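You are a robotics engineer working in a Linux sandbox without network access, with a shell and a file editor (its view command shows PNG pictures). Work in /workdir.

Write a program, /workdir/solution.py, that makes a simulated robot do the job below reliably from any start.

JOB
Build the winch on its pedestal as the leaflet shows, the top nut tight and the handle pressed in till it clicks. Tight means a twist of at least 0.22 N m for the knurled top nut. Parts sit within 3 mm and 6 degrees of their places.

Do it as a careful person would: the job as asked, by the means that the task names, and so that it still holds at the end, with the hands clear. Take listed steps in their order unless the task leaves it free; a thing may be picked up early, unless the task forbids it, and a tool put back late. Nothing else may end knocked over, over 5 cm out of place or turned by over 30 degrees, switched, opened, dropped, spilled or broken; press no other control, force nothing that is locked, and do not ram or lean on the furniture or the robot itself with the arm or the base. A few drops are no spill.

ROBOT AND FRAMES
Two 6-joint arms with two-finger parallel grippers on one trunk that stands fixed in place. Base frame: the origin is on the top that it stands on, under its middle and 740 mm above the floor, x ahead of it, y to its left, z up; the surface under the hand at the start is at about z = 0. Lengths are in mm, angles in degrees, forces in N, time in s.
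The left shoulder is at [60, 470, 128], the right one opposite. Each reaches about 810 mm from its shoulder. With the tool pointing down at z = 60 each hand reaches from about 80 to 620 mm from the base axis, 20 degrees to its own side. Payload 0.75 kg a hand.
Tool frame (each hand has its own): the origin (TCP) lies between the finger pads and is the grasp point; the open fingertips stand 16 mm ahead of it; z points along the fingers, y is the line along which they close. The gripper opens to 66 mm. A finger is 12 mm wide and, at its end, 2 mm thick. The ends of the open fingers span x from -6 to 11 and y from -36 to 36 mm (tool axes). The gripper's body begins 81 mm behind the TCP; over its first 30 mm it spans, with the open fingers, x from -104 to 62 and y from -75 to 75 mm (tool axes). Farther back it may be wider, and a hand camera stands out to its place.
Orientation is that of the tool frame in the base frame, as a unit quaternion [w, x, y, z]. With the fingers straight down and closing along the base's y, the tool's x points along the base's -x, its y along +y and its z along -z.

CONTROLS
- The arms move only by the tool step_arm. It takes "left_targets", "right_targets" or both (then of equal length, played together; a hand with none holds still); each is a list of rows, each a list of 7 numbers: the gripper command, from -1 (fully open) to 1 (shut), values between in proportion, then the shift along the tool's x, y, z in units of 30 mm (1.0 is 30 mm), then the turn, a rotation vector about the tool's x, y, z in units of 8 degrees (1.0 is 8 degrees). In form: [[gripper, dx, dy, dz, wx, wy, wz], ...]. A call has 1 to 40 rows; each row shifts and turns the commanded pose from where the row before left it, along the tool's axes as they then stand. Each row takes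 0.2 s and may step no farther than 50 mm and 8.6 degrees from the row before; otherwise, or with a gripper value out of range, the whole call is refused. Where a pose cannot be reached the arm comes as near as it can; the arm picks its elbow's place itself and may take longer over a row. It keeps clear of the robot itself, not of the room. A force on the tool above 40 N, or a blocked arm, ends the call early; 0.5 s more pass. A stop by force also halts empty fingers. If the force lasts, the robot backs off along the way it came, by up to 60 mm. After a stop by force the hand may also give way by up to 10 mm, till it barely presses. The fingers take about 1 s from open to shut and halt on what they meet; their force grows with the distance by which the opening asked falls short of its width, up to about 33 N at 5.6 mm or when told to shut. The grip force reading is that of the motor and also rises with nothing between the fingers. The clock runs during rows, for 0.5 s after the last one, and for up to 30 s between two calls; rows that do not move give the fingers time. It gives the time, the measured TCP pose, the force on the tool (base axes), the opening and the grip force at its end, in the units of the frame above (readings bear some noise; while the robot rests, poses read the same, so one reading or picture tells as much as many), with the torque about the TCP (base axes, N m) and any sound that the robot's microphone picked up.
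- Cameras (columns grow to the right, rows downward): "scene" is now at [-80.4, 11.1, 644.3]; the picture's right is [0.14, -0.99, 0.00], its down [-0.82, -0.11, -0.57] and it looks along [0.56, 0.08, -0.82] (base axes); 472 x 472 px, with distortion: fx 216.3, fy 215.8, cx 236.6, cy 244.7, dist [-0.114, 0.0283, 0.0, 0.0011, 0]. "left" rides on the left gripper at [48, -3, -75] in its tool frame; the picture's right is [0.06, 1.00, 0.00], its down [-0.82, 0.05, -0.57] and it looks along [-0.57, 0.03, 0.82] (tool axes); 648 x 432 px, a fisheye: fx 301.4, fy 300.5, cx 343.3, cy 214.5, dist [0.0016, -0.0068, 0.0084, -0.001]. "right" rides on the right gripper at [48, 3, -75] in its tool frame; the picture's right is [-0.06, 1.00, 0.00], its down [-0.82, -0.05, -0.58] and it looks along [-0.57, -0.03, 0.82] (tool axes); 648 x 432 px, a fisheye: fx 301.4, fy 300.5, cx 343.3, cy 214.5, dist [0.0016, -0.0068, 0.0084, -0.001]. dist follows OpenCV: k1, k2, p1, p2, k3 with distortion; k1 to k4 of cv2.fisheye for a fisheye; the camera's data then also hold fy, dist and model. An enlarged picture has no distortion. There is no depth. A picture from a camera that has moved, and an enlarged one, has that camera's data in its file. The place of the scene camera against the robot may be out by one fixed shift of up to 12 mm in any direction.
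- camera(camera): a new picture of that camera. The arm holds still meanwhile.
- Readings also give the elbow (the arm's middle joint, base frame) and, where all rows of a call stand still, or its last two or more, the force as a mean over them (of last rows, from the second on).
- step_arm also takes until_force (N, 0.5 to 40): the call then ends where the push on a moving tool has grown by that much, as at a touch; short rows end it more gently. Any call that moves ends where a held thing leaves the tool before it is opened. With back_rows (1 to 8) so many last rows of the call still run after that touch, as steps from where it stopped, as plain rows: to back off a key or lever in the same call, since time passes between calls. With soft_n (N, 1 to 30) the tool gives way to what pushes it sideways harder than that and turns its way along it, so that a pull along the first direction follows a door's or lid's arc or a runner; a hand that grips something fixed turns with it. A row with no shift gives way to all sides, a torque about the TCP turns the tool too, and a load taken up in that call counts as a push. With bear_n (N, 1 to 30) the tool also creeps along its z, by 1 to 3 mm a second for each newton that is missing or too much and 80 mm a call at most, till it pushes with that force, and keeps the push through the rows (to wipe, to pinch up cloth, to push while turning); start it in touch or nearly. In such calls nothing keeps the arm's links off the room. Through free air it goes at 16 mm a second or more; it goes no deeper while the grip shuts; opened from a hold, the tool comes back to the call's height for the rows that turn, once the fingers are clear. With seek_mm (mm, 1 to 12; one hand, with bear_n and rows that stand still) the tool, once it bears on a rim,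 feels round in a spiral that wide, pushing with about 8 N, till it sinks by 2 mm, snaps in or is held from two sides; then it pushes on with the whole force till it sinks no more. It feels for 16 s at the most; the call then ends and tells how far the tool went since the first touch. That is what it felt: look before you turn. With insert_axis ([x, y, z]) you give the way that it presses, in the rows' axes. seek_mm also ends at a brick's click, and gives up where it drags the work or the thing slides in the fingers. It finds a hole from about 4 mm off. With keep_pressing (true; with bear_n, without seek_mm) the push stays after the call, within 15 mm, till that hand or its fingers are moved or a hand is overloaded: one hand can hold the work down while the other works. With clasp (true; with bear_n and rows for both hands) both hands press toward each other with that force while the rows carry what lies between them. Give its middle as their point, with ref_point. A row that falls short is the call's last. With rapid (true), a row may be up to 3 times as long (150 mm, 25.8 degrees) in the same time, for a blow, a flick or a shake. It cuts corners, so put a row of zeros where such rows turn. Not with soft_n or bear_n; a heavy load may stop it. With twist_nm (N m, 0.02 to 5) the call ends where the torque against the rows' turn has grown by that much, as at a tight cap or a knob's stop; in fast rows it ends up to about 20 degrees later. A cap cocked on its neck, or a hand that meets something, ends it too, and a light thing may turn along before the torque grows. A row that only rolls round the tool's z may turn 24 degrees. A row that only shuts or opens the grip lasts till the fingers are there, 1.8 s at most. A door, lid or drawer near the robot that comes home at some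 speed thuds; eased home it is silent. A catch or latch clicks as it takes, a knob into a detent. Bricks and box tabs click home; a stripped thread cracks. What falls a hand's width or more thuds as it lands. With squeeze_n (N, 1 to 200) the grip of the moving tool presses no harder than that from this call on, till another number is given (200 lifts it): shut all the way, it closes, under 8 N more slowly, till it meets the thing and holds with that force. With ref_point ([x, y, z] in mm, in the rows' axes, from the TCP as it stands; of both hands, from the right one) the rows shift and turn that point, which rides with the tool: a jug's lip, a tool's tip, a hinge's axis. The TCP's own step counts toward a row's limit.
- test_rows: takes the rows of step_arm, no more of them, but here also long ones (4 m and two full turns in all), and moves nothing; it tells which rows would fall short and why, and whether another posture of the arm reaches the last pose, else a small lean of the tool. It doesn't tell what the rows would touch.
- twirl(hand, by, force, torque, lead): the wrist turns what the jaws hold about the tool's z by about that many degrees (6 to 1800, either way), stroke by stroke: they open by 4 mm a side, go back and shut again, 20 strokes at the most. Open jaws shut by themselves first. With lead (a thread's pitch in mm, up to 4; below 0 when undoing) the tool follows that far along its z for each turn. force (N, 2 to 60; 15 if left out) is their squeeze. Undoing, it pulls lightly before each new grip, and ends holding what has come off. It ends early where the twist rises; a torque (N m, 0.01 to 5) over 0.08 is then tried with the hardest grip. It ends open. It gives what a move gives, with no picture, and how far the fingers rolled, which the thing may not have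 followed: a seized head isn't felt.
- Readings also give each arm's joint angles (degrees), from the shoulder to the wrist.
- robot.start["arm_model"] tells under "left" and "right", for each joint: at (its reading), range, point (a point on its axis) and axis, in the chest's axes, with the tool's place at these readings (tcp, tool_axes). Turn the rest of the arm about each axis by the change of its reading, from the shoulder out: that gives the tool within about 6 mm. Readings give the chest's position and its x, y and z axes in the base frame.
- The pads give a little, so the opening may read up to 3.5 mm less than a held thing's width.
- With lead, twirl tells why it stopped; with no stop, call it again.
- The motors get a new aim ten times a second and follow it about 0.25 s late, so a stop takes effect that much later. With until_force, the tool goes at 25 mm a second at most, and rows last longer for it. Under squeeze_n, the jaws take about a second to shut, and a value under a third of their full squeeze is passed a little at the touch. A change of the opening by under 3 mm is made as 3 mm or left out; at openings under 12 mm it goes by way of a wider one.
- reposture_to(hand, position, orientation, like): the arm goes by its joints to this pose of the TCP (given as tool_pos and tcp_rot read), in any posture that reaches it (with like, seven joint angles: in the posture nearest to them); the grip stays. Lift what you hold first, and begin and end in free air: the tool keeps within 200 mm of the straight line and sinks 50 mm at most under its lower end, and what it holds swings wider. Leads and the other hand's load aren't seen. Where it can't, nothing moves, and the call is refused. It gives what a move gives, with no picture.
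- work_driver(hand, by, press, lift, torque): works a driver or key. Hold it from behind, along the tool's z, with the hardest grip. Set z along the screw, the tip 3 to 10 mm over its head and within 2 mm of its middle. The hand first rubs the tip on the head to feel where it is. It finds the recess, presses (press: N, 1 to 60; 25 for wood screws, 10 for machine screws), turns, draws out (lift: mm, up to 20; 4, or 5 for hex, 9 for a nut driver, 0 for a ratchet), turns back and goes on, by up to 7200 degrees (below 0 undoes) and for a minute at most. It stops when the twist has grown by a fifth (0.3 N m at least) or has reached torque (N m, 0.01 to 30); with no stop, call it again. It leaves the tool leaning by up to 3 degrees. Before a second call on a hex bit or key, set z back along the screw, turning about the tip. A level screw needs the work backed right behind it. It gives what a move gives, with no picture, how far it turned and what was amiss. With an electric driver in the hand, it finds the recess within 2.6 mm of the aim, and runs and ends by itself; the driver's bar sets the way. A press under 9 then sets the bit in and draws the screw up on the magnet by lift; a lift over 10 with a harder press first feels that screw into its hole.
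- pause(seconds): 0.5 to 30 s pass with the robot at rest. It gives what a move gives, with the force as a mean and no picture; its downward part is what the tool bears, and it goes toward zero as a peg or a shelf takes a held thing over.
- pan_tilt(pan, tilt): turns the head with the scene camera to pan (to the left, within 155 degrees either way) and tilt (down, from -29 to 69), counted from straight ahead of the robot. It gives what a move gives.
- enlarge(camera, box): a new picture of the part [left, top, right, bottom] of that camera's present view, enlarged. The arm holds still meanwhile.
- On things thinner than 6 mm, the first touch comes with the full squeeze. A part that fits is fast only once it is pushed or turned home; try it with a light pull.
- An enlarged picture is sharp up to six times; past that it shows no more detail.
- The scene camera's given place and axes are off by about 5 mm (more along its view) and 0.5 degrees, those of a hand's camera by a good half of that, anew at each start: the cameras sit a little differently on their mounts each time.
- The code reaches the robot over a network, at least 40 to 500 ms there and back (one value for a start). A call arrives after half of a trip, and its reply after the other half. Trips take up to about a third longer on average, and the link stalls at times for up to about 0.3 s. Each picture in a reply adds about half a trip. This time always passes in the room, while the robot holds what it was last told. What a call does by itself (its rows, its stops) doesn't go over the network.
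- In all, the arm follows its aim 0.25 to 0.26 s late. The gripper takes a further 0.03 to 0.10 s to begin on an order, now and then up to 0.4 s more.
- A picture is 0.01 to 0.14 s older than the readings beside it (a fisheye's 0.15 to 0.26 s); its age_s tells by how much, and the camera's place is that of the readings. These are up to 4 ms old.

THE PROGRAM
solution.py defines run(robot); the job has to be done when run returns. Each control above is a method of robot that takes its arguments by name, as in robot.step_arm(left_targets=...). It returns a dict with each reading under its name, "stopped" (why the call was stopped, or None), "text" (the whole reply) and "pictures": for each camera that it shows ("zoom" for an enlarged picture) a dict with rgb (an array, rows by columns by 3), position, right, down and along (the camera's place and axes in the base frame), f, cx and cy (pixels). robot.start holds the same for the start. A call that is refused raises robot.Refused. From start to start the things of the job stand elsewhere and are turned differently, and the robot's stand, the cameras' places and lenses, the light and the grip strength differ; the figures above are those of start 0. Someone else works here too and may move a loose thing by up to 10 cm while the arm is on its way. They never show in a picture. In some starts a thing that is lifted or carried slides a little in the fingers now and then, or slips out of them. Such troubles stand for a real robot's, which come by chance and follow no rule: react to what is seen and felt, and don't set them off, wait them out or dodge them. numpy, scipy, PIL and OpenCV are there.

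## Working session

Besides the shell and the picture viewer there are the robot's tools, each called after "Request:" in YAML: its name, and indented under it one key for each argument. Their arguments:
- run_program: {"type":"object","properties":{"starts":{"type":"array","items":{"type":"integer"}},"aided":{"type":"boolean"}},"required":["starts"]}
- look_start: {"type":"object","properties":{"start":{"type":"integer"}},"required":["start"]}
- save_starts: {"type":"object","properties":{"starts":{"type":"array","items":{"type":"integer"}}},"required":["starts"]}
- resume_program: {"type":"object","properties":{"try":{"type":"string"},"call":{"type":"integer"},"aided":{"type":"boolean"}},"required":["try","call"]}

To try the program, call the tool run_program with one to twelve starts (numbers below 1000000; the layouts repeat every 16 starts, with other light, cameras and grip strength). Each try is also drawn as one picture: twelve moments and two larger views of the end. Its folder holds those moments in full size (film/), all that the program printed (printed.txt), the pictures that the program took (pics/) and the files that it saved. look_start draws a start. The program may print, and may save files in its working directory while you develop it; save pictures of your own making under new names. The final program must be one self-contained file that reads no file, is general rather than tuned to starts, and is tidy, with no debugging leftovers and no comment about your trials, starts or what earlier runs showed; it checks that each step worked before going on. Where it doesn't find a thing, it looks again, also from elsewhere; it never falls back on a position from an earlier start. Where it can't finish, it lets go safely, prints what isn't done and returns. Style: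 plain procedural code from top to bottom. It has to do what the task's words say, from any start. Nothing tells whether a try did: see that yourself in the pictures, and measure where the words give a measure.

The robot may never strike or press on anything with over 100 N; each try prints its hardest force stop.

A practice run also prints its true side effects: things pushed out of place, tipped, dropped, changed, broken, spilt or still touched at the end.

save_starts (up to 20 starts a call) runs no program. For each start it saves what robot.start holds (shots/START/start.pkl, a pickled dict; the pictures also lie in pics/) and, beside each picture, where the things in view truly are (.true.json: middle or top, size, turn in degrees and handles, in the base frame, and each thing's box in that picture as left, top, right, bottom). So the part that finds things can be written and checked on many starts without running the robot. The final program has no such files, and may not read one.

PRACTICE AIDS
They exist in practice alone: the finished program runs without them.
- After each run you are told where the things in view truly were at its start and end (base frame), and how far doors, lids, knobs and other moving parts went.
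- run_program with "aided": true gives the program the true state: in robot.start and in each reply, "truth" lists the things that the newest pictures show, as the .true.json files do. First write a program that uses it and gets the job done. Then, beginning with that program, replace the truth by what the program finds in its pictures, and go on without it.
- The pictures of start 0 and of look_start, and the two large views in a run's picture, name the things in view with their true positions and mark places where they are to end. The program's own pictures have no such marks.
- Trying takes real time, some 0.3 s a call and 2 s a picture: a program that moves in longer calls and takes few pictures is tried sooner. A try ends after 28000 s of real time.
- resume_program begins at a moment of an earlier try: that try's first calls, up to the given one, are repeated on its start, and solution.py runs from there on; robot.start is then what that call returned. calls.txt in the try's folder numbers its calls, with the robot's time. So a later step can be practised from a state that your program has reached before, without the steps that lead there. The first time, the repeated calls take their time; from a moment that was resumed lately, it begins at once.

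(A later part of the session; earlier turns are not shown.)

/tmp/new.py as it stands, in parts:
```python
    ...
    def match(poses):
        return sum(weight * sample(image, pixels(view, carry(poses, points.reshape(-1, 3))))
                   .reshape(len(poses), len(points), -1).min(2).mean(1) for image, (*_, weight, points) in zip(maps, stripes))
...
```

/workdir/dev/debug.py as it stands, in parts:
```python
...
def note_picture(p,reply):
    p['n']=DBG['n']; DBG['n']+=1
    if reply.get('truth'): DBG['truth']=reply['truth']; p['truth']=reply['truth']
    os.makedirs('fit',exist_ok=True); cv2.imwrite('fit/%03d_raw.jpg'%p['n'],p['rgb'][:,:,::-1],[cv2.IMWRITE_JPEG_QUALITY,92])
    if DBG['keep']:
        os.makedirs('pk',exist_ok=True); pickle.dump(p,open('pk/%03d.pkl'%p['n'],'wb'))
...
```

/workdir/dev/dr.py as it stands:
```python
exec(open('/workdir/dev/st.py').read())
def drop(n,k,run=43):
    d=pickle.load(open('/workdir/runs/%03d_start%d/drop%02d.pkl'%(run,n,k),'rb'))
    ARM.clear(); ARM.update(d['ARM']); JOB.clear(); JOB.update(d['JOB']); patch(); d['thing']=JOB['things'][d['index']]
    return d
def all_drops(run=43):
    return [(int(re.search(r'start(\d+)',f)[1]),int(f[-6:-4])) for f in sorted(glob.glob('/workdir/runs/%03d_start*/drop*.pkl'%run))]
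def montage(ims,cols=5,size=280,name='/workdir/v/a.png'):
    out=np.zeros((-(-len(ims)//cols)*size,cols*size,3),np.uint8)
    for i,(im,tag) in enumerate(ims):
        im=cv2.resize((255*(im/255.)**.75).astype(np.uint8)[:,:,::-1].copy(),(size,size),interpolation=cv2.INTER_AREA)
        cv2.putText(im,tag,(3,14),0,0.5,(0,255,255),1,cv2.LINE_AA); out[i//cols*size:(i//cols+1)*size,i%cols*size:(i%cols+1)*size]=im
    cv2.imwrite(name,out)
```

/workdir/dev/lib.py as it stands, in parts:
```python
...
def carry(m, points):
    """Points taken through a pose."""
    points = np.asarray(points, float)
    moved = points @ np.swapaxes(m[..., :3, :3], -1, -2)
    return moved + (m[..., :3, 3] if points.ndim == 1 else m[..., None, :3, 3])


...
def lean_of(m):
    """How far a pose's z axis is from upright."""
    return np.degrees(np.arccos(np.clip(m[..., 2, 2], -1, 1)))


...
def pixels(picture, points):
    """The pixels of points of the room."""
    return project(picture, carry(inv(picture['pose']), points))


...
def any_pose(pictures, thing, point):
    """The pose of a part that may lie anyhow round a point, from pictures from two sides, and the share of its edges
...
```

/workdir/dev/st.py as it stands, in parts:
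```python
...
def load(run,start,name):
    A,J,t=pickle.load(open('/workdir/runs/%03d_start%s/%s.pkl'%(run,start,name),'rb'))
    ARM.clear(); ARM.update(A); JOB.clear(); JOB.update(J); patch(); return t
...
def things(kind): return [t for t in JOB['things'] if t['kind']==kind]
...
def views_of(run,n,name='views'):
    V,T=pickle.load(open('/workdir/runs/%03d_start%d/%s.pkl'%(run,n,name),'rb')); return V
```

```bash
cd /workdir; cat /tmp/mc1.txt; for s in 36 41 42; do echo == $s; grep -E "DROPPED|pin down|find|TROUBLE|PLAN pin|GAVE" runs/045_start$s/log.txt | awk -F'[][ ]+' '$2>260 && $2<760' | cut -c1-170 | head -22; done
```

```text
61 8 12 pawl [543. -75.] [ 156. -175.] no hand can take the pawl 0
836 10 12 pawl [538. -40.] [ 159. -142.] no hand can take the pawl 0
total 929
== 36
[ 277  303 p82] PLAN pin [567.12 196.49   0.24] left lean 35 score 31.1 {'seat_spin': 225.0, 'release': 1.0} 
[ 303  313 p84] DROPPED pin [88.1  28.91 47.39] 5
[ 303  313 p84] TROUBLE the pin was let fall
[ 333  343 p98] pin down pin [330. 190.  24.] [334.92 191.43  14.54] lean 16.33 share 0.37
[ 345  353 p100] pin down pin [342. 226.  24.] [339.08 219.8   14.48] lean 21.92 share 0.36
[ 354  365 p102] pin down pin [314. 262.  24.] [314.17 262.4   14.  ] lean 0.0 share 0.33
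[ 371  383 p104] pin down pin [422. 158.  24.] [423.98 156.09  14.5 ] lean 11.19 share 0.36
[ 388  399 p106] pin down pin [434. 190.  24.] [432.24 186.04  14.  ] lean 28.54 share 0.36
[ 472  513 p156] pin down pin [494. 362.   4.] [503.41 361.68   6.11] lean 100.59 share 0.24
[ 480  522 p158] pin down pin [526. 358.   4.] [519.17 362.24   5.09] lean 95.14 share 0.39
[ 489  534 p160] pin down pin [510. 358.   4.] [504.42 361.7    3.71] lean 90.01 share 0.33
[ 500  543 p162] pin down pin [446. 266.  24.] [449.73 264.53   7.25] lean 0.0 share 0.29
[ 511  558 p164] pin down pin [474.  58.   4.] [486.07  68.26   5.48] lean 97.79 share 0.33
[ 602  657 p214] pin down pin [502. 366.  24.] [505.74 373.1    4.26] lean 92.14 share 0.18
[ 610  666 p216] pin down pin [494. 382.  14.] [492.73 372.7    4.19] lean 87.12 share 0.42
[ 610  677 p216] PLAN pin [530.84   4.79   0.18] right lean 40 score 64.2 {} [140.   0.]
[ 687  709 p219] PLAN pin [140.71   1.3    0.  ] left lean 40 score 30.9 {'seat_spin': 225.0, 'release': 1.0} 
[ 736  738 p224] TROUBLE no hand can take the pin
[ 744  748 p224] TROUBLE no hand can take the pin
[ 744  756 p224] TROUBLE no hand can take the pin
[ 744  769 p224] TROUBLE no hand can take the pin
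[ 744  779 p224] TROUBLE no hand can take the pin
== 41
[ 269  324 p82] DROPPED pin [-140.78   85.69  263.75] 25
[ 269  324 p82] TROUBLE the pin was let fall
[ 297  358 p96] pin down pin [238.  86.  24.] [238.75  86.46  14.  ] lean 0.0 share 0.34
[ 305  371 p98] pin down pin [250. 122.  24.] [250.41 120.26  14.  ] lean 0.0 share 0.38
[ 322  384 p100] pin down pin [ 18. -50.  74.] [ 14.41 -51.52  69.81] lean 67.08 share 0.24
[ 340  402 p102] pin down pin [222. 162.  24.] [230.6  167.23  12.48] lean 44.9 share 0.38
[ 358  419 p104] pin down pin [342.  86.  24.] [342.67  87.23  14.  ] lean 0.0 share 0.36
[ 419  527 p154] pin down pin [ 382. -166.   14.] [ 385.19 -165.96    2.96] lean 6.52 share 0.47
[ 419  535 p154] PLAN pin [ 156.25 -339.78    0.13] right lean 10 score 82.7 {} [140. -50.]
[ 461  554 p157] PLAN pin [139.32 -48.39   0.  ] left lean 35 score 32.2 {'seat_spin': 240.0, 'release': 1.0} 
[ 514  587 p162] TROUBLE no hand can take the pin
[ 520  592 p162] TROUBLE no hand can take the pin
[ 520  596 p162] TROUBLE no hand can take the pin
[ 520  599 p162] TROUBLE no hand can take the pin
[ 520  603 p162] TROUBLE no hand can take the pin
[ 520  607 p162] TROUBLE no hand can take the pin
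[ 520  612 p162] TROUBLE no hand can take the pin
[ 520  615 p162] TROUBLE no hand can take the pin
[ 520  615 p162] GAVE UP 1 no hand can take the pin
[ 560  632 p164] DROPPED gear [-0.6  39.31 69.87] 17
[ 560  632 p164] TROUBLE the gear was let fall
[ 584  678 p178] pin down gear [294. 246.   6.] [294.2  249.39   6.  ] lean 0.0 share 0.5
== 42
[ 281  310 p82] DROPPED pin [ 2.8  54.91 77.84] 9
[ 281  310 p82] TROUBLE the pin was let fall
[ 309  335 p96] pin down pin [330. 134.  24.] [336.62 132.58  14.5 ] lean 12.95 share 0.36
[ 321  347 p98] pin down pin [318. 102.  34.] [330.32  98.08  12.57] lean 44.25 share 0.37
[ 334  358 p100] pin down pin [602. 394.   4.] [588.56 380.48  12.43] lean 45.41 share 0.33
[ 346  370 p103] pin down pin [362.  110.  187.1] [362.73 119.23 182.86] lean 65.35 share 0.3
[ 442  497 p157] pin down pin [-50. 398. 164.] [-63.64 383.53 167.11] lean 84.72 share 0.24
[ 453  512 p159] pin down pin [426. 102.  24.] [426.03 100.7   14.  ] lean 0.0 share 0.33
[ 462  521 p161] pin down pin [386. 258.   4.] [377.09 259.63   5.41] lean 82.93 share 0.52
[ 462  522 p161] PLAN pin [568.68  22.52   0.2 ] left lean 40 score 31.4 {'seat_spin': 240.0, 'release': 1.0} 
[ 505  555 p166] TROUBLE no hand can take the pin
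[ 513  566 p166] TROUBLE no hand can take the pin
[ 513  573 p166] TROUBLE no hand can take the pin
[ 513  578 p166] TROUBLE no hand can take the pin
[ 513  583 p166] TROUBLE no hand can take the pin
[ 513  591 p166] TROUBLE no hand can take the pin
[ 513  600 p166] TROUBLE no hand can take the pin
[ 513  611 p166] TROUBLE no hand can take the pin
[ 513  611 p166] GAVE UP 1 no hand can take the pin
[ 621  660 p173] DROPPED gear [-131.91 -233.46   64.25] 7
[ 621  660 p173] TROUBLE the gear was let fall
[ 647  705 p187] pin down gear [ 218. -158.    6.] [ 216.44 -159.62    6.  ] lean 0.0 share 0.79
```

```bash
cd /workdir; cat > /tmp/a.py <<'E'
exec(open('/workdir/dev/dr.py').read())
ims=[]
for n,ps in ((36,(214,215)),(41,(152,153)),(42,(159,160))):
    for p in ps:
        ims.append((cv2.imread('/workdir/runs/045_start%d/fit/%03d.jpg'%(n,p))[:,:,::-1],'%d %d'%(n,p)))
for n,t in ((36,736),(42,505)):
    load(45,n,'trouble%d'%t); print([(t['pose'].round(2),t['state']) for t in things('pin') if t['state']=='loose'])
for n in(36,42):
    V=views_of(45,n,[os.path.basename(f)[:-4] for f in sorted(glob.glob('/workdir/runs/045_start%d/views_*.pkl'%n))][0])
    print(len(V),glob.glob('/workdir/runs/045_start%d/views_*.pkl'%n))
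montage(ims,3,400)
E
python /tmp/a.py
```

```text
[(array([[ -0.02,   1.  ,  -0.  , 492.78],
       [ -0.05,  -0.  ,  -1.  , 387.68],
       [ -1.  ,  -0.02,   0.05,   3.44],
       [  0.  ,   0.  ,   0.  ,   1.  ]]), 'loose')]
[(array([[ -0.15,   0.2 ,  -0.97, 391.62],
       [  0.12,  -0.97,  -0.22, 262.89],
       [ -0.98,  -0.14,   0.12,   3.57],
       [  0.  ,   0.  ,   0.  ,   1.  ]]), 'loose')]
3 ['/workdir/runs/045_start36/views_903.pkl', '/workdir/runs/045_start36/views_2939.pkl', '/workdir/runs/045_start36/views_1570.pkl', '/workdir/runs/045_start36/views_2388.pkl', '/workdir/runs/045_start36/views_388.pkl', '/workdir/runs/045_start36/views_1319.pkl', '/workdir/runs/045_start36/views_511.pkl', '/workdir/runs/045_start36/views_1631.pkl', '/workdir/runs/045_start36/views_610.pkl', '/workdir/runs/045_start36/views_1941.pkl']
3 ['/workdir/runs/045_start42/views_462.pkl', '/workdir/runs/045_start42/views_1501.pkl', '/workdir/runs/045_start42/views_647.pkl', '/workdir/runs/045_start42/views_367.pkl', '/workdir/runs/045_start42/views_2908.pkl', '/workdir/runs/045_start42/views_977.pkl', '/workdir/runs/045_start42/views_2860.pkl', '/workdir/runs/045_start42/views_2640.pkl', '/workdir/runs/045_start42/views_2069.pkl', '/workdir/runs/045_start42/views_1390.pkl']
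```

View /workdir/v/a.png

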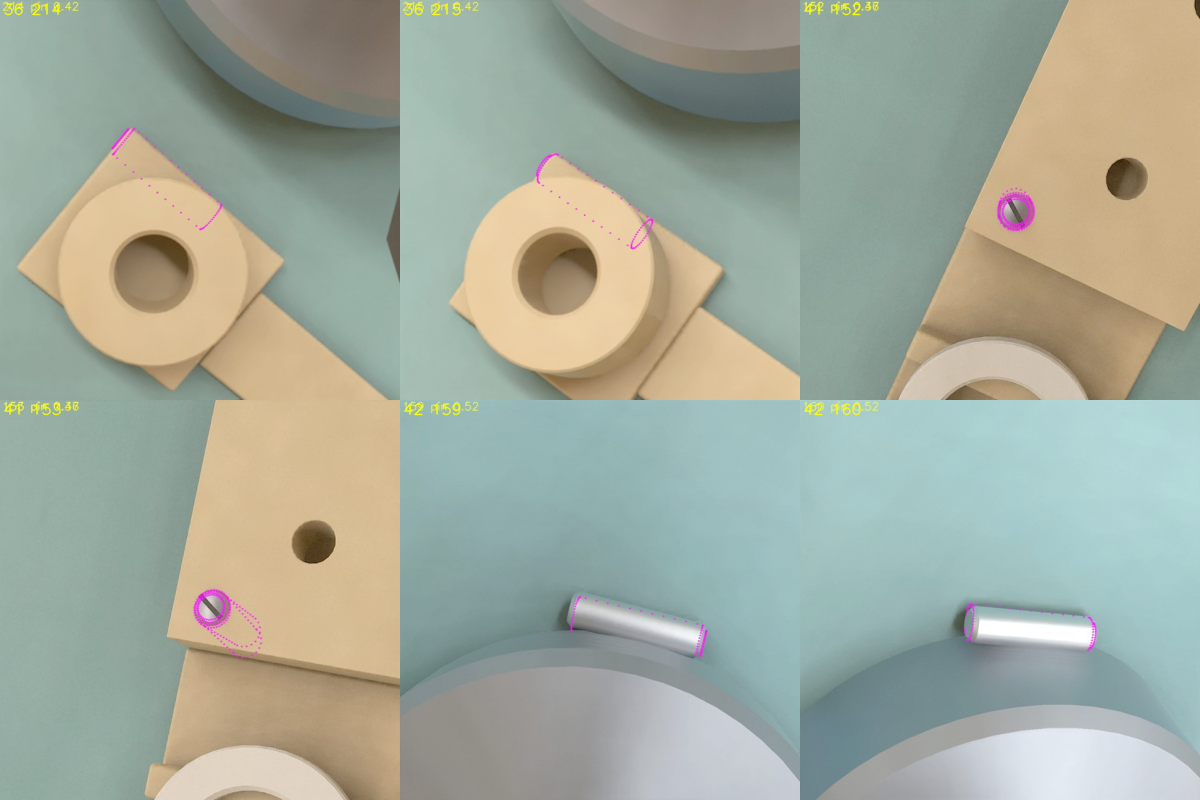

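```bash
cd /workdir; f(){ echo == $1; grep -E "DROPPED|pin down|find|TROUBLE|PLAN|GAVE|closely" runs/045_start$1/log.txt | awk -F'[][ ]+' -v a=$2 -v b=$3 '$2>=a && $2<=b' | cut -c1-150 | head -${4:-22}; }; f 35 2600 2660; f 47 2100 2721 30; f 32 3560 3870 30
```

```text
== 35
[2608 1635 p323] closely spindle 0.7 [-0.84  0.84  0.38  0.   -0.   -0.  ]
[2631 1644 p324] DROPPED spindle [  86.96 -111.97  143.87] 3
[2631 1644 p324] TROUBLE the spindle was let fall
[2656 1681 p338] pin down spindle [ 522.   -182.     12.45] [ 533.96 -185.19   24.89] lean 102.15 share 0.73
[2656 1683 p338] TROUBLE no hand can take the spindle
== 47
[2108 1323 p260] PLAN spindle [ 488.75 -141.83    4.23] right lean -40 score 31.4 {'seat_spin': 240.0, 'release': 1.0} 
[2119 1327 p261] closely spindle 0.65 [ 0.1   1.89 -0.81 -0.   -0.   -0.  ]
[2134 1333 p262] DROPPED spindle [ 115.57 -144.07   55.84] 0
[2134 1333 p262] TROUBLE the spindle was let fall
[2155 1367 p276] pin down spindle [ 498.   -150.     57.45] [ 469.07 -177.02   12.53] lean 90.24 share 0.33
[2169 1375 p278] pin down spindle [ 474.   -234.     32.45] [ 468.88 -268.56    1.99] lean 91.35 share 0.39
[2177 1383 p280] pin down spindle [ 558.   -130.     12.45] [ 611.91 -107.97   17.6 ] lean 95.18 share 0.34
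[2186 1389 p282] pin down spindle [ 470.   -318.     22.45] [ 512.55 -281.85  -24.64] lean 69.72 share 0.0
[2253 1499 p332] pin down spindle [ 494.   -142.     42.45] [ 469.15 -177.12   10.36] lean 87.17 share 0.33
[2267 1510 p334] pin down spindle [ 482.   -234.     12.45] [ 469.66 -273.71    2.32] lean 100.33 share 0.37
[2282 1522 p336] pin down spindle [666.   606.    12.45] [647.33 611.47  39.82] lean 35.09 share 0.17
[2295 1535 p338] pin down spindle [ 642.   -142.     22.45] [ 667.28 -162.16    3.34] lean 98.38 share 0.35
[2304 1546 p340] pin down spindle [ 706.   -142.     12.45] [ 657.56 -169.81   59.33] lean 151.58 share 0.23
[2380 1667 p390] pin down spindle [ 482.   -146.     57.45] [ 502.44 -190.04   75.54] lean 93.06 share 0.29
[2394 1682 p392] pin down spindle [ 482.   -222.     22.45] [ 469.09 -240.91   16.22] lean 81.64 share 0.28
[2408 1694 p394] pin down spindle [666.   622.    12.45] [649.58 632.03  25.33] lean 128.14 share 0.18
[2422 1705 p396] pin down spindle [ 502.   -314.     12.45] [ 469.78 -274.18    1.86] lean 100.3 share 0.29
[2431 1711 p398] pin down spindle [ 678.   -170.    142.45] [ 691.38 -216.14  180.51] lean 63.77 share 0.2
[2510 1832 p448] pin down spindle [ 494.   -134.     57.45] [ 469.83 -194.82   11.02] lean 88.36 share 0.24
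[2523 1843 p450] pin down spindle [ 486.   -210.     12.45] [ 468.63 -231.53   15.12] lean 111.25 share 0.21
[2532 1851 p452] pin down spindle [ 486.   -274.     12.45] [ 468.19 -268.73    4.11] lean 92.9 share 0.29
[2545 1862 p454] pin down spindle [670.   590.    12.45] [700.12 539.74  28.78] lean 138.28 share 0.0
[2559 1874 p456] pin down spindle [ 634.   -142.     57.45] [ 667.45 -161.54    3.35] lean 96.76 share 0.38
[2559 1879 p456] TROUBLE no spindle is to be seen
[2586 1924 p470] pin down spindle [ 506.   -146.     32.45] [ 520.24 -173.1    -4.24] lean 84.25 share 0.23
[2600 1940 p472] pin down spindle [ 470.   -218.     32.45] [ 506.01 -236.89   18.56] lean 87.16 share 0.26
[2610 1949 p474] pin down spindle [ 482.   -322.     12.45] [ 470.18 -278.48  -19.37] lean 62.76 share 0.3
[2619 1956 p476] pin down spindle [ 510.   -266.     12.45] [ 476.01 -290.4    42.24] lean 138.49 share 0.33
[2627 1966 p478] pin down spindle [ 570.   -150.     12.45] [ 637.25 -164.38   46.36] lean 127.5 share 0.21
[2696 2058 p528] pin down spindle [ 502.   -134.     22.45] [ 483.51 -124.52   31.39] lean 127.24 share 0.24
== 32
[3577 2237 p406] DROPPED handle [193.89 231.19 114.76] 16
[3577 2237 p406] TROUBLE the handle was let fall
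[3595 2252 p418] find handle [597.29 -31.82  21.06] 140.82 1.04
[3595 2266 p418] PLAN handle [606.22 -35.01  32.68] left lean 105 score 86.2 {} [124.49 -90.51]
[3616 2271 p419] closely handle 0 [ 0.  0.  0.  0. -0. -0.]
[3621 2276 p420] closely handle 0.28 [ 13.03 -15.02 -16.83  -1.62 -23.87  -2.03]
[3628 2281 p421] closely handle 0.24 [ -7.11  11.85 -15.72  -4.39  20.99   7.64]
[3628 2281 p421] TROUBLE the handle is not where it was
[3661 2300 p433] find handle [590.88 -40.47  41.79] 77.07 1.03
[3661 2314 p433] PLAN handle [605.09 -43.92  38.43] left lean 60 score 87.9 {} [ 355.51 -115.51]
[3686 2320 p434] closely handle 0 [ 0.  0.  0. -0.  0. -0.]
[3689 2325 p435] closely handle 0.19 [-0.91 13.1  25.65  2.51 13.9   3.17]
[3698 2330 p436] closely handle 0.23 [  8.    -3.26  11.93  -8.57 -31.09  -1.58]
[3698 2330 p436] TROUBLE the handle is not where it was
[3729 2349 p448] find handle [583.3  -25.78  61.68] 80.91 1.02
[3729 2363 p448] PLAN handle [597.42 -30.24  59.31] left lean 60 score 75.0 {} [  99.49 -140.51]
[3753 2369 p449] closely handle 0 [ 0.  0.  0. -0.  0. -0.]
[3757 2375 p450] closely handle 0.18 [-10.85 -18.19 -26.93  16.09  12.67 -18.8 ]
[3766 2381 p451] closely handle 0.26 [  9.9    0.42 -25.71  -7.65 -30.94  11.91]
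[3766 2381 p451] TROUBLE the handle is not where it was
[3797 2398 p463] find handle [605.11 -38.89  -2.61] 73.56 1.03
[3797 2416 p463] PLAN handle [619.43 -40.28  -6.86] left lean 45 score 92.9 {} [  99.49 -190.51]
[3825 2423 p464] closely handle 0 [0. 0. 0. 0. 0. 0.]
[3829 2427 p465] closely handle 0.25 [  4.64 -15.63 -55.86  -7.7  -16.36  -1.02]
[3836 2432 p466] closely handle 0.19 [  2.1    2.65 -10.66 -10.73 -29.05  13.83]
[3836 2432 p466] TROUBLE the handle is not where it was
[3867 2446 p478] find handle [591.12  -7.27  48.58] 78.88 1.03
[3867 2456 p478] TROUBLE no hand can take the handle
```

```bash
cd /workdir; cat > /tmp/a.py <<'E'
exec(open('/workdir/dev/dr.py').read())
ims=[]
for n,ps in ((35,(336,337)),(47,(274,275)),(32,(418,419,420,433))):
    for p in ps:
        f='/workdir/runs/045_start%d/fit/%03d.jpg'%(n,p)
        if not os.path.exists(f): f=f.replace('.jpg','_raw.jpg')
        ims.append((cv2.imread(f)[:,:,::-1],'%d %d'%(n,p)))
montage(ims,4,350)
E
python /tmp/a.py
```

```text
(no output)
```

View /workdir/v/a.png

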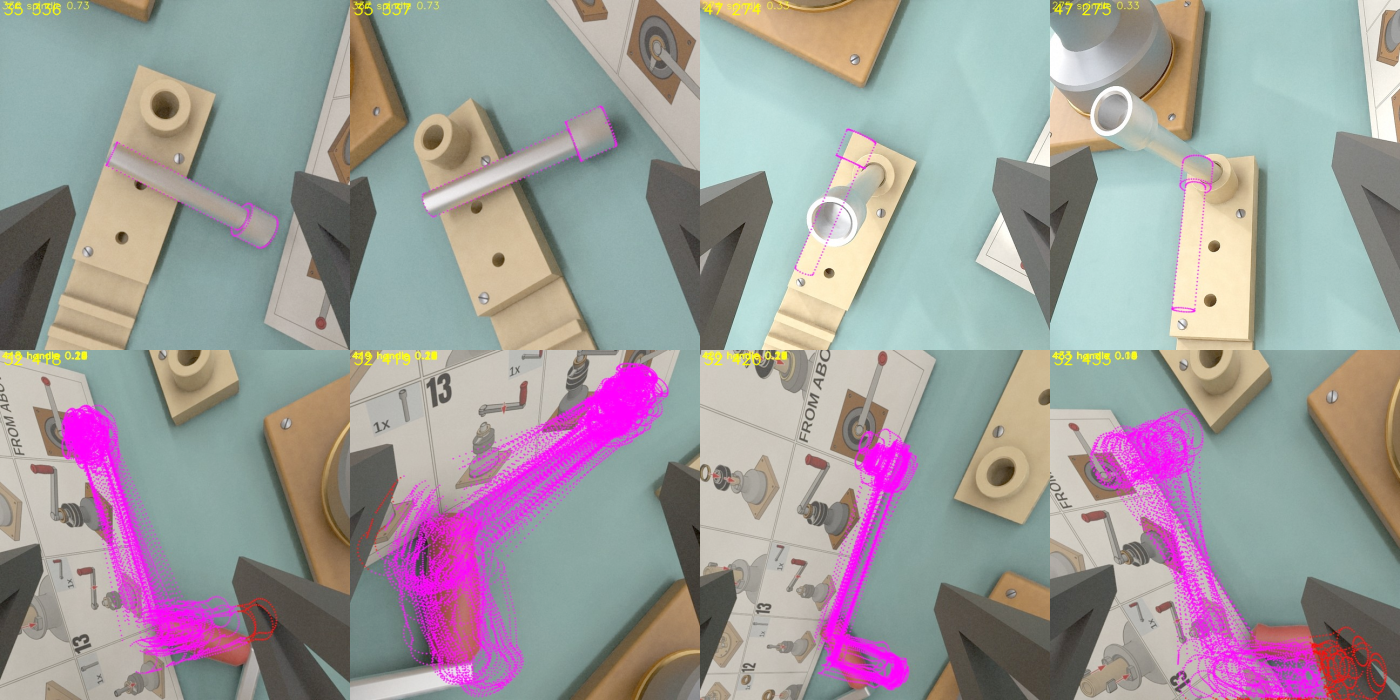

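```bash
cd /workdir; cat src/40_vision.py; cat /tmp/c.py; ls /tmp/*.py | tr '\n' ' '
```

```text
# ---------------------------------------------------------------- cameras

def given_pose(picture):
    m = shift(*picture['position'])
    u, _, v = np.linalg.svd(np.array([picture['right'], picture['down'], picture['along']], float).T)
    m[:3, :3] = u @ v
    return m


def project(picture, points):
    """The pixels of points given in the camera's own frame."""
    x, y, z = points[..., 0], points[..., 1], points[..., 2]
    k = picture.get('dist')
    if picture.get('model') == 'fisheye':
        r = np.hypot(x, y) + 1e-9
        angle = np.arctan2(r, z)
        scale = angle * np.polyval([k[3], k[2], k[1], k[0], 1], angle ** 2) / r
        u, v = x * scale, y * scale
    else:
        u, v = x / np.maximum(z, 1e-3), y / np.maximum(z, 1e-3)
        if k is not None:
            r2 = np.minimum(u * u + v * v, 4)
            scale = np.polyval([k[4], k[1], k[0], 1], r2)
            u, v = (u * scale + 2 * k[2] * u * v + k[3] * (r2 + 2 * u * u),
                    v * scale + 2 * k[3] * u * v + k[2] * (r2 + 2 * v * v))
    return np.stack([picture['f'] * u + picture['cx'], picture.get('fy', picture['f']) * v + picture['cy']], -1)


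def pixels(picture, points):
    """The pixels of points of the room."""
    return project(picture, carry(inv(picture['pose']), points))


def snap(camera, points=None, margin=10):
    """A new picture; with points (in the camera's own frame), an enlarged one that takes them in."""
    if points is None:
        reply = JOB['robot'].camera(camera=camera)
    else:
        whole = JOB['lens'][camera]
        size = np.array(whole['rgb'].shape[1::-1])
        spots = np.clip(project(whole, np.asarray(points, float)), 0, size)
        half = np.clip(np.ptp(spots, axis=0).max() / 2 + margin, 40, size.min() / 2)
        middle = np.clip((spots.min(0) + spots.max(0)) / 2, half, size - half)
        reply = JOB['robot'].enlarge(camera=camera, box=[int(v) for v in np.r_[middle - half, middle + half]])
    picture = dict(next(iter(reply['pictures'].values())), camera=camera)
    if camera in ARM:
        picture.update(q=ARM[camera]['q'], width=ARM[camera]['width'], pose=camera_pose(camera, ARM[camera]['q']))
    else:
        picture['pose'] = given_pose(picture)
    note_picture(picture, reply)  #D
    return picture


def sample(image, spots):
    spots = spots.astype(np.float32)
    return cv2.remap(image, spots[..., 0], spots[..., 1], cv2.INTER_LINEAR, borderMode=cv2.BORDER_REPLICATE)


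def tones(picture):
    """Log brightness and two colour differences, in which an edge is as strong in shade as in light."""
    if 'tones' not in picture:
        level = np.log(cv2.GaussianBlur(picture['rgb'].astype(np.float32), (0, 0), 1.0) + 4) / 2
        picture['tones'] = np.dstack([level.mean(2), 1.5 * (level[..., 0] - level[..., 1]), level[..., 1] - level[..., 2]])
    return picture['tones']


def grain(picture):
    """How strong an edge the picture's grain alone may make at each pixel."""
    if 'grain' not in picture:
        rough = np.uint8(np.minimum(4000 * norm(cv2.Laplacian(tones(picture), -1), axis=2), 255))
        picture['grain'] = np.float32(cv2.medianBlur(rough, 31) * 1.15 / 4000)
    return picture['grain']


# ---------------------------------------------------------------- fitting a thing's edges to pictures
# Edges are rows of a point and the direction of the edge there, in the thing's own frame.

def circle(radius, z, centre=(0, 0), count=40):
    a = (np.arange(count) + 0.5) * 2 * np.pi / count
    return np.c_[centre[0] + radius * np.cos(a), centre[1] + radius * np.sin(a), np.full(count, z),
                 -np.sin(a), np.cos(a), np.zeros(count)]


def segment(a, b, count=8):
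    a, b = np.array(a, float), np.array(b, float)
    return np.c_[a + (np.arange(count)[:, None] + 0.5) / count * (b - a), np.tile((b - a) / norm(b - a), (count, 1))]


def polygon(corners, z, spacing=1.5):
    corners = np.c_[corners, np.full(len(corners), z)]
    return np.vstack([segment(a, b, 1 + int(norm(b - a) / spacing)) for a, b in zip(corners, np.roll(corners, -1, 0))])


def flanks(low, high, eye, count=10):
    """The two outlines, seen from the eye, of an upright cylinder or cone between two circles (radius, height)."""
    (r0, z0), (r1, z1) = low, high
    at_eye = r0 + (r1 - r0) * (eye[2] - z0) / (z1 - z0)
    spread = np.degrees(np.arccos(np.clip(at_eye / (norm(eye[:2]) + 1e-9), -1, 1)))
    ways = [about(2, heading(eye) + s * spread)[:2, 0] for s in (-1, 1)]
    return np.vstack([segment([*r0 * way, z0], [*r1 * way, z1], count) for way in ways])


def behind(points, eye, radius, low, high, centre=(0, 0)):
    """Which points an upright cylinder hides from the eye."""
    ray, start = eye - points[:, :3], points[:, :2] - centre
    a, b = (ray[:, :2] ** 2).sum(1) + 1e-9, (start * ray[:, :2]).sum(1)
    square = b * b - a * ((start ** 2).sum(1) - radius ** 2)
    root = np.sqrt(np.maximum(square, 0))
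    levels = np.sort((np.array([low, high]) - points[:, 2:3]) / (ray[:, 2:] + 1e-9), axis=1)
    enter = np.maximum(np.maximum((-b - root) / a, levels[:, 0]), 0)
    return (square > 0) & (np.minimum(np.minimum((root - b) / a, levels[:, 1]), 1) > enter)


def edge_pixels(picture, seen, edges):
    """Where edges lie in a picture, and their normals; seen is the thing's pose in the camera's frame."""
    spots = project(picture, carry(seen, edges[:, :3]))
    along = project(picture, carry(seen, edges[:, :3] + 0.1 * edges[:, 3:6])) - spots
    along /= norm(along, axis=1, keepdims=True) + 1e-12
    return spots, along[:, ::-1] * [-1, 1]


def uncovered(picture, spots, border=4):
    """Which pixels lie in the picture and are not behind the camera's own fingers."""
    height, width = picture['rgb'].shape[:2]
    inside = ((spots > border) & (spots < (width - border - 1, height - border - 1))).all(-1)
    if 'fingers' not in picture:
        picture['fingers'] = finger_mask(picture)
    return inside & (picture['fingers'][np.clip(spots[..., 1], 0, height - 1).astype(int),
                                        np.clip(spots[..., 0], 0, width - 1).astype(int)] == 0)


def nearest_edges(picture, spots, normals, reach):
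    """How far along each normal the likeliest edge of the picture lies, and its strength."""
    steps = np.arange(-reach - 2, reach + 3.0)
    across = spots[:, None] + steps[:, None] * normals[:, None]
    strip = sum(sample(tones(picture), across + k * normals[:, None, ::-1] * [-1, 1]) for k in (-2, 0, 2)) / 3
    slope = norm(strip[:, 2:] - strip[:, :-2], axis=2) / 2
    peaks = (slope[:, 1:-1] >= slope[:, 2:]) & (slope[:, 1:-1] > slope[:, :-2])
    score = peaks * np.sqrt(slope[:, 1:-1]) * np.exp(-(steps[2:-2] / reach) ** 2)
    rows, best = np.arange(len(spots)), score.argmax(1) + 1
    before, top, after = slope[rows, best - 1], slope[rows, best], slope[rows, best + 1]
    offset = steps[best + 1] + np.clip(0.5 * (before - after) / (before - 2 * top + after - 1e-12), -0.5, 0.5)
    return offset, top * (score.max(1) > 0)


def fit_edges(pictures, edges_from, seen_in, x, spread, reaches=(10, 6, 4, 3), prior=None):
    """Fits the numbers x so that a thing's edges lie on those of the pictures. seen_in(x, picture) is the thing's
    pose in the camera's frame, edges_from(eye, picture) its visible edges, spread how far x may be from the prior.
    Returns x, the share of the visible edges that were met, their number, and what the pictures tell about x."""
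    x = np.array(x, float)
    prior = x.copy() if prior is None else prior
    stiffness = np.diag(1 / np.asarray(spread, float) ** 2)
    for reach in reaches:
        misses, effects, firm, count = [np.zeros(0)], [np.zeros((0, len(x)))], [np.zeros(0, bool)], 0
        for picture in pictures:
            seen = seen_in(x, picture)
            edges = edges_from(inv(seen)[:3, 3], picture)
            spots, normals = edge_pixels(picture, seen, edges)
            keep = uncovered(picture, spots)
            if not keep.any():
                continue
            edges, spots, normals = edges[keep], spots[keep], normals[keep]
            offset, strength = nearest_edges(picture, spots, normals, reach)
            effect = slopes(lambda y: (project(picture, carry(seen_in(y, picture), edges[:, :3])) * normals).sum(1), x)[1]
            misses.append(-offset[strength > FAINTEST_EDGE])
            effects.append(effect[strength > FAINTEST_EDGE])
            firm.append((strength > sample(grain(picture), spots[None])[0])[strength > FAINTEST_EDGE])
            count += len(edges)
        miss, effect, change = np.concatenate(misses), np.vstack(effects), np.zeros(len(x))
        for scale in np.linspace(reach / 2, reach / 5, 8):
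            weight = 1 / (1 + ((miss + effect @ change) / scale) ** 2) ** 2
            told = effect.T @ (effect * weight[:, None])
            change = -np.linalg.solve(told + stiffness, effect.T @ (weight * miss) + stiffness @ (x - prior))
        x += change
    met = (abs(miss + effect @ change) < 1.2) & np.concatenate(firm)
    return x, met.sum() / max(count, 1), count, told


def ridges_of(picture, shrink):
    """How much each pixel of a shrunken picture stands out as an edge, for eight directions."""
    if shrink not in picture:
        small = cv2.resize(tones(picture), None, fx=1 / shrink, fy=1 / shrink, interpolation=cv2.INTER_AREA)
        small = cv2.GaussianBlur(small, (0, 0), 1.0)
        free = uncovered(picture, (np.dstack(np.meshgrid(*map(np.arange, small.shape[1::-1]))) + 0.5) * shrink)
        gx, gy = cv2.Sobel(small, -1, 1, 0) / 8, cv2.Sobel(small, -1, 0, 1) / 8
        picture[shrink] = []
        for a in np.arange(8) * np.pi / 8:
            ridge = norm(gx * np.float32(np.cos(a)) + gy * np.float32(np.sin(a)), axis=2)
            ridge /= ridge + 0.02
            picture[shrink].append(np.pad((ridge - cv2.GaussianBlur(ridge, (0, 0), 6)) * free, 70))
    return picture[shrink]


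def match_map(picture, seen, edges, reach):
    """How well a thing's edges, at this pose in the camera's frame, match a picture when they are slid by up to reach
    pixels: a square map of the slides, and how many pixels its cells are wide."""
    shrink = round(max(1.0, reach / 30), 1)
    ridges, r = ridges_of(picture, shrink), int(reach / shrink) + 1
    spots, normals = edge_pixels(picture, seen, edges)
    match = np.zeros((2 * r + 1, 2 * r + 1), np.float32)
    corners = np.round((spots + 0.5) / shrink - 0.5).astype(int) + 70 - r
    for (u, v), k in zip(corners, np.round(heading(normals) / 22.5).astype(int) % 8):
        if 0 <= u < ridges[k].shape[1] - 2 * r and 0 <= v < ridges[k].shape[0] - 2 * r:
            match += ridges[k][v:v + 2 * r + 1, u:u + 2 * r + 1]
    return match / max(len(edges), 1), shrink


def match_poses(picture, seen, edges, cell):
    """How well a thing's edges match a picture, blurred to cells of so many pixels, at some poses near the first."""
    shrink = round(max(1.0, cell), 1)
    spots = (project(picture, carry(seen, edges[:, :3])) + 0.5) / shrink + 69.5
    ways = np.round(heading(edge_pixels(picture, seen[0], edges)[1]) / 22.5).astype(int) % 8
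    return sum(sample(ridges_of(picture, shrink)[k], spots[:, ways == k]).sum(1) for k in set(ways)) / max(len(edges), 1)


def slide_to_match(picture, guesses, edges, reach):
    """Of some guesses at a thing's pose in the camera's frame, the one that matches the picture best when it is
    slid by up to reach pixels. Returns its index and the slide."""
    maps, shrinks = zip(*[match_map(picture, seen, edges, reach) for seen in guesses])
    index, v, u = np.unravel_index(np.argmax(maps), np.shape(maps))
    return index, (np.array([u, v]) - len(maps[0]) // 2) * shrinks[0]


exec(open('/workdir/dev/dr.py').read())
res={}
for i in '01': res.update(pickle.load(open('/workdir/runs/anypose%s.pkl'%i,'rb')))
def case(n,k):
    d=drop(n,k); th=d['thing']; kind=th['kind']; at=res[n,k][0]
    for t in JOB['things']:
        if t['state']=='gone' or t['kind']==kind and t['state']=='loose': t['state']='lost'
    JOB['fixtures']=pedestal_blocks(); JOB['tried']=[]
    for h in HANDS: ARM[h].update(q=PARK_POSTURE.copy(),aim=PARK_POSTURE.copy(),width=66)
    th.update(pose=at,state='loose'); return th
if __name__=='__main__':
  for n,k in ((25,0),(16,11)):
    th=case(n,k); at=th['pose']; kind=th['kind']; print(at.round(2))
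    for grip in grips_to_move(kind):
        g=grip['grip']; lean=np.degrees(np.arctan2(g[2,0],-g[2,2]))
        if abs(lean)<44: continue
        turns,skews=(v.ravel() for v in np.meshgrid(like_turns(kind,10),grip['skews'])); spins=about(2,turns+skews); spins=np.vstack([spins,upturned(kind)@spins])
        raw=at@spins@g; hands=gripping(th,at@spins,grip)
        low=carry(hands,hand_balls(grip['opening'])[:,:3])[...,2].min(1); b=low.argmax()
        print(kind,'w',grip['width'],'lean %.0f'%lean,'low %.1f raise %.1f'%(low[b],(hands-raw)[b,2,3]),'z axis',hands[b,:3,2].round(2),[round(pick_option(h,th,at,grip)[0]) for h in HANDS])
/tmp/a.py /tmp/a1.py /tmp/a2.py /tmp/a3.py /tmp/a4.py /tmp/a5.py /tmp/a6.py /tmp/a7.py /tmp/any.py /tmp/b.py /tmp/c.py /tmp/cr.py /tmp/cs.py /tmp/cs2.py /tmp/d.py /tmp/d1.py /tmp/e1.py /tmp/e2.py /tmp/e3.py /tmp/ff.py /tmp/h.py /tmp/h1.py /tmp/h2.py /tmp/h3.py /tmp/m.py /tmp/mc.py /tmp/new.py /tmp/p.py /tmp/pl.py /tmp/pl2.py /tmp/r.py /tmp/r1.py /tmp/r2.py /tmp/r3.py /tmp/r4.py /tmp/s1.py /tmp/s2.py /tmp/s3.py /tmp/s4.py /tmp/s5.py /tmp/s6.py /tmp/s7.py /tmp/s8.py /tmp/s9.py /tmp/tr.py 
```

```bash
cd /workdir; cat > dev/pd.py <<'E'
exec(open('/workdir/dev/dr.py').read())
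def pd_cases(run=45):
    out=[]
    for d in sorted(glob.glob('/workdir/runs/%03d_start*'%run)):
        n=int(d.split('start')[1]); st=None
        for l in open(d+'/log.txt'):
            m=re.search(r'STATE (trouble\d+)',l)
            if m: st=m[1]
            m=re.match(r'\[\s*(\d+)\s+\d+ p(\d+)\] pin down (.*?) \[(.*?)\] \[(.*?)\] lean (\S+) share (\S+)',l)
            if m: out.append(dict(run=run,n=n,t=int(m[1]),p=int(m[2]),kind=m[3],point=np.array(m[4].split(),float),mid=np.array(m[5].split(),float),lean=float(m[6]),share=float(m[7]),st=st))
    return out
def pd_load(c):
    load(c['run'],c['n'],c['st']); P=[pickle.load(open('/workdir/runs/%03d_start%d/pk/%03d.pkl'%(c['run'],c['n'],c['p']-k),'rb')) for k in(2,1)]
    th=next((t for t in things(c['kind']) if t['state']=='lost'),None); return P,th
E
cat > /tmp/a.py <<'E'
exec(open('/workdir/dev/pd.py').read())
C=pd_cases(); A=[c for c in C if c['share']>=0.4]; print(len(C),len(A))
montage([(cv2.imread('/workdir/runs/045_start%d/fit/%03d.jpg'%(c['n'],c['p']-1))[:,:,::-1],'          %d t%d'%(c['n'],c['t'])) for c in A],9,190)
E
python /tmp/a.py; cat /tmp/any.py | head -30
```

```text
118 56
exec(open('/workdir/dev/dr.py').read())
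import time
DBG['draw']=False; lib.note=lambda *a:None
THIN=float(os.environ.get('THIN',3)); POWER=float(os.environ.get('POWER',0.2)); TOP=int(os.environ.get('TOP',10))
def attitudes(kind):
    alike=KINDS[kind].get('alike',0)
    step=18 if alike==360 else 11.25
    leans=np.arange(0,(90 if kind in EITHER_WAY_UP else 180)+1,step)
    spins=np.arange(0,alike,step) if alike==360 else np.arange(0,22,7.5) if kind=='gear' else [0]
    return np.array([about(2,a)@about(1,lean)@about(2,s) for lean in leans for a in np.linspace(0,360,1+int(360/step*np.sin(np.radians(lean))),endpoint=False) for s in spins])
def thinned(picture,seen,edges,spacing):
    spots=project(picture,carry(seen,edges[:,:3]))*seen[2,3]/picture['f']/spacing
    return edges[np.unique(np.round(spots)@(1,1000),return_index=True)[1]]
def edge_match(pictures,thing,poses,cell):
    total=0
    for picture in pictures:
        seen=inv(picture['pose'])@poses
        edges=thinned(picture,seen[0],visible_edges(thing,poses[0],inv(seen[0])[:3,3]),THIN*cell)
        shrink=max(1,round(cell*picture['f']/picture['far'],1))
        spots=project(picture,carry(seen,edges[:,:3]))
        normals=edge_pixels(picture,seen[0],edges)[1]
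        ways=np.round(heading(normals)/22.5).astype(int)%8
        for k,ridge in enumerate(ridges_of(picture,shrink)):
            if (ways==k).any(): total=total+sample(ridge,(spots[:,ways==k]+0.5)/shrink+69.5).sum(1)/len(edges)**(1-POWER)
    return total+np.zeros(len(poses))
def any_pose(pictures,thing,point,top=TOP):
    kind=thing['kind']; middle=np.array([0,0,height_of(kind)/2]); size=np.hypot(radius_of(kind),middle[2])
    search=max(18,1.4*size); cell=search/30
    poses=shift(*point)@attitudes(kind)@shift(*-middle); scores=np.zeros(len(poses))
    grid=cell*np.array(list(itertools.product(range(-21,22),repeat=3)))
```

View /workdir/v/a.png

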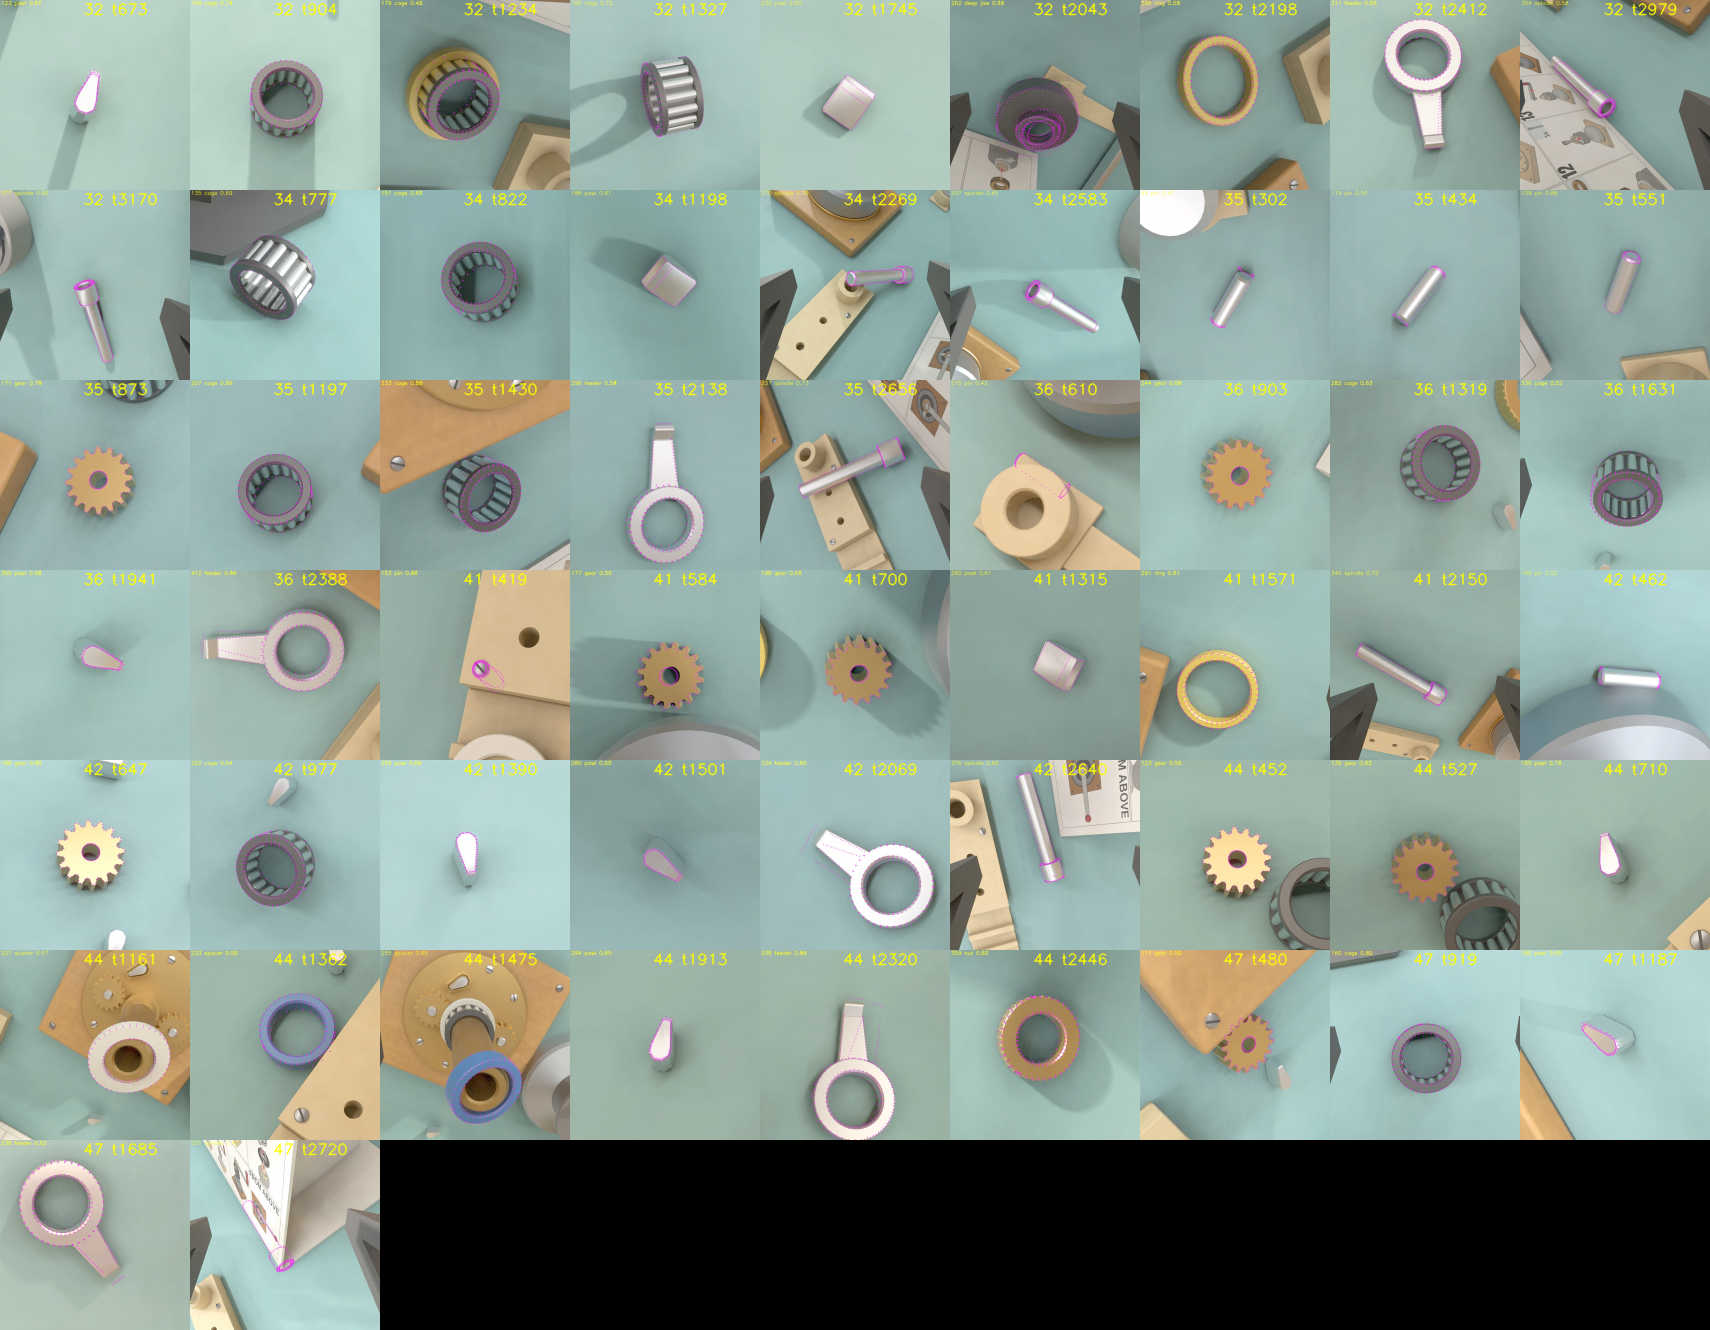

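```bash
cd /workdir; cat > /tmp/a.py <<'E'
exec(open('/workdir/dev/pd.py').read())
C=pd_cases(); ims=[]
for c in C:
    if c['kind']=='feeder' and c['n'] in(36,47,42,32):
        P,th=pd_load(c); at,sh=any_pose(P,th,c['point']); print(c['n'],at[:3,3],lean_of(at),sh,[carry(inv(at),p['pose'][:3,3]).round() for p in P])
        for p in P:
            u=pixels(p,carry(at,(42,0,5))); s=p['scale']*26; im=cv2.getRectSubPix(p['rgb'],(int(2*s),int(2*s)),tuple(u)); ims.append((im,str(c['n'])))
montage(ims,4,350)
E
python /tmp/a.py
```

```text
32 [285.   -15.96  -0.07] 1.1031175498790848 0.6588235294117647 [array([ 12.,  10., 181.]), array([ 97., -24., 208.])]
36 [421.2   67.36   3.7 ] 19.497517174874197 0.31476997578692495 [array([-23., -17., 223.]), array([ 95.,   8., 217.])]
36 [364.35 143.67 142.11] 74.86979831078273 0.1830065359477124 [array([-79., 173.,  63.]), array([-58., 232.,  -2.])]
36 [420.47  65.96  -0.5 ] 1.076567604966661e-05 0.4637002341920375 [array([ 82.,  10., 211.]), array([ 20., -61., 213.])]
42 [ 418.83 -198.94    0.44] 2.3525466430607285 0.5518867924528302 [array([ 44.,  12., 182.]), array([-41.,  20., 207.])]
47 [ -1.58 222.42   0.45] 2.3671265260181116 0.6179245283018868 [array([ 50.,  -5., 177.]), array([-37.,  11., 209.])]
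```

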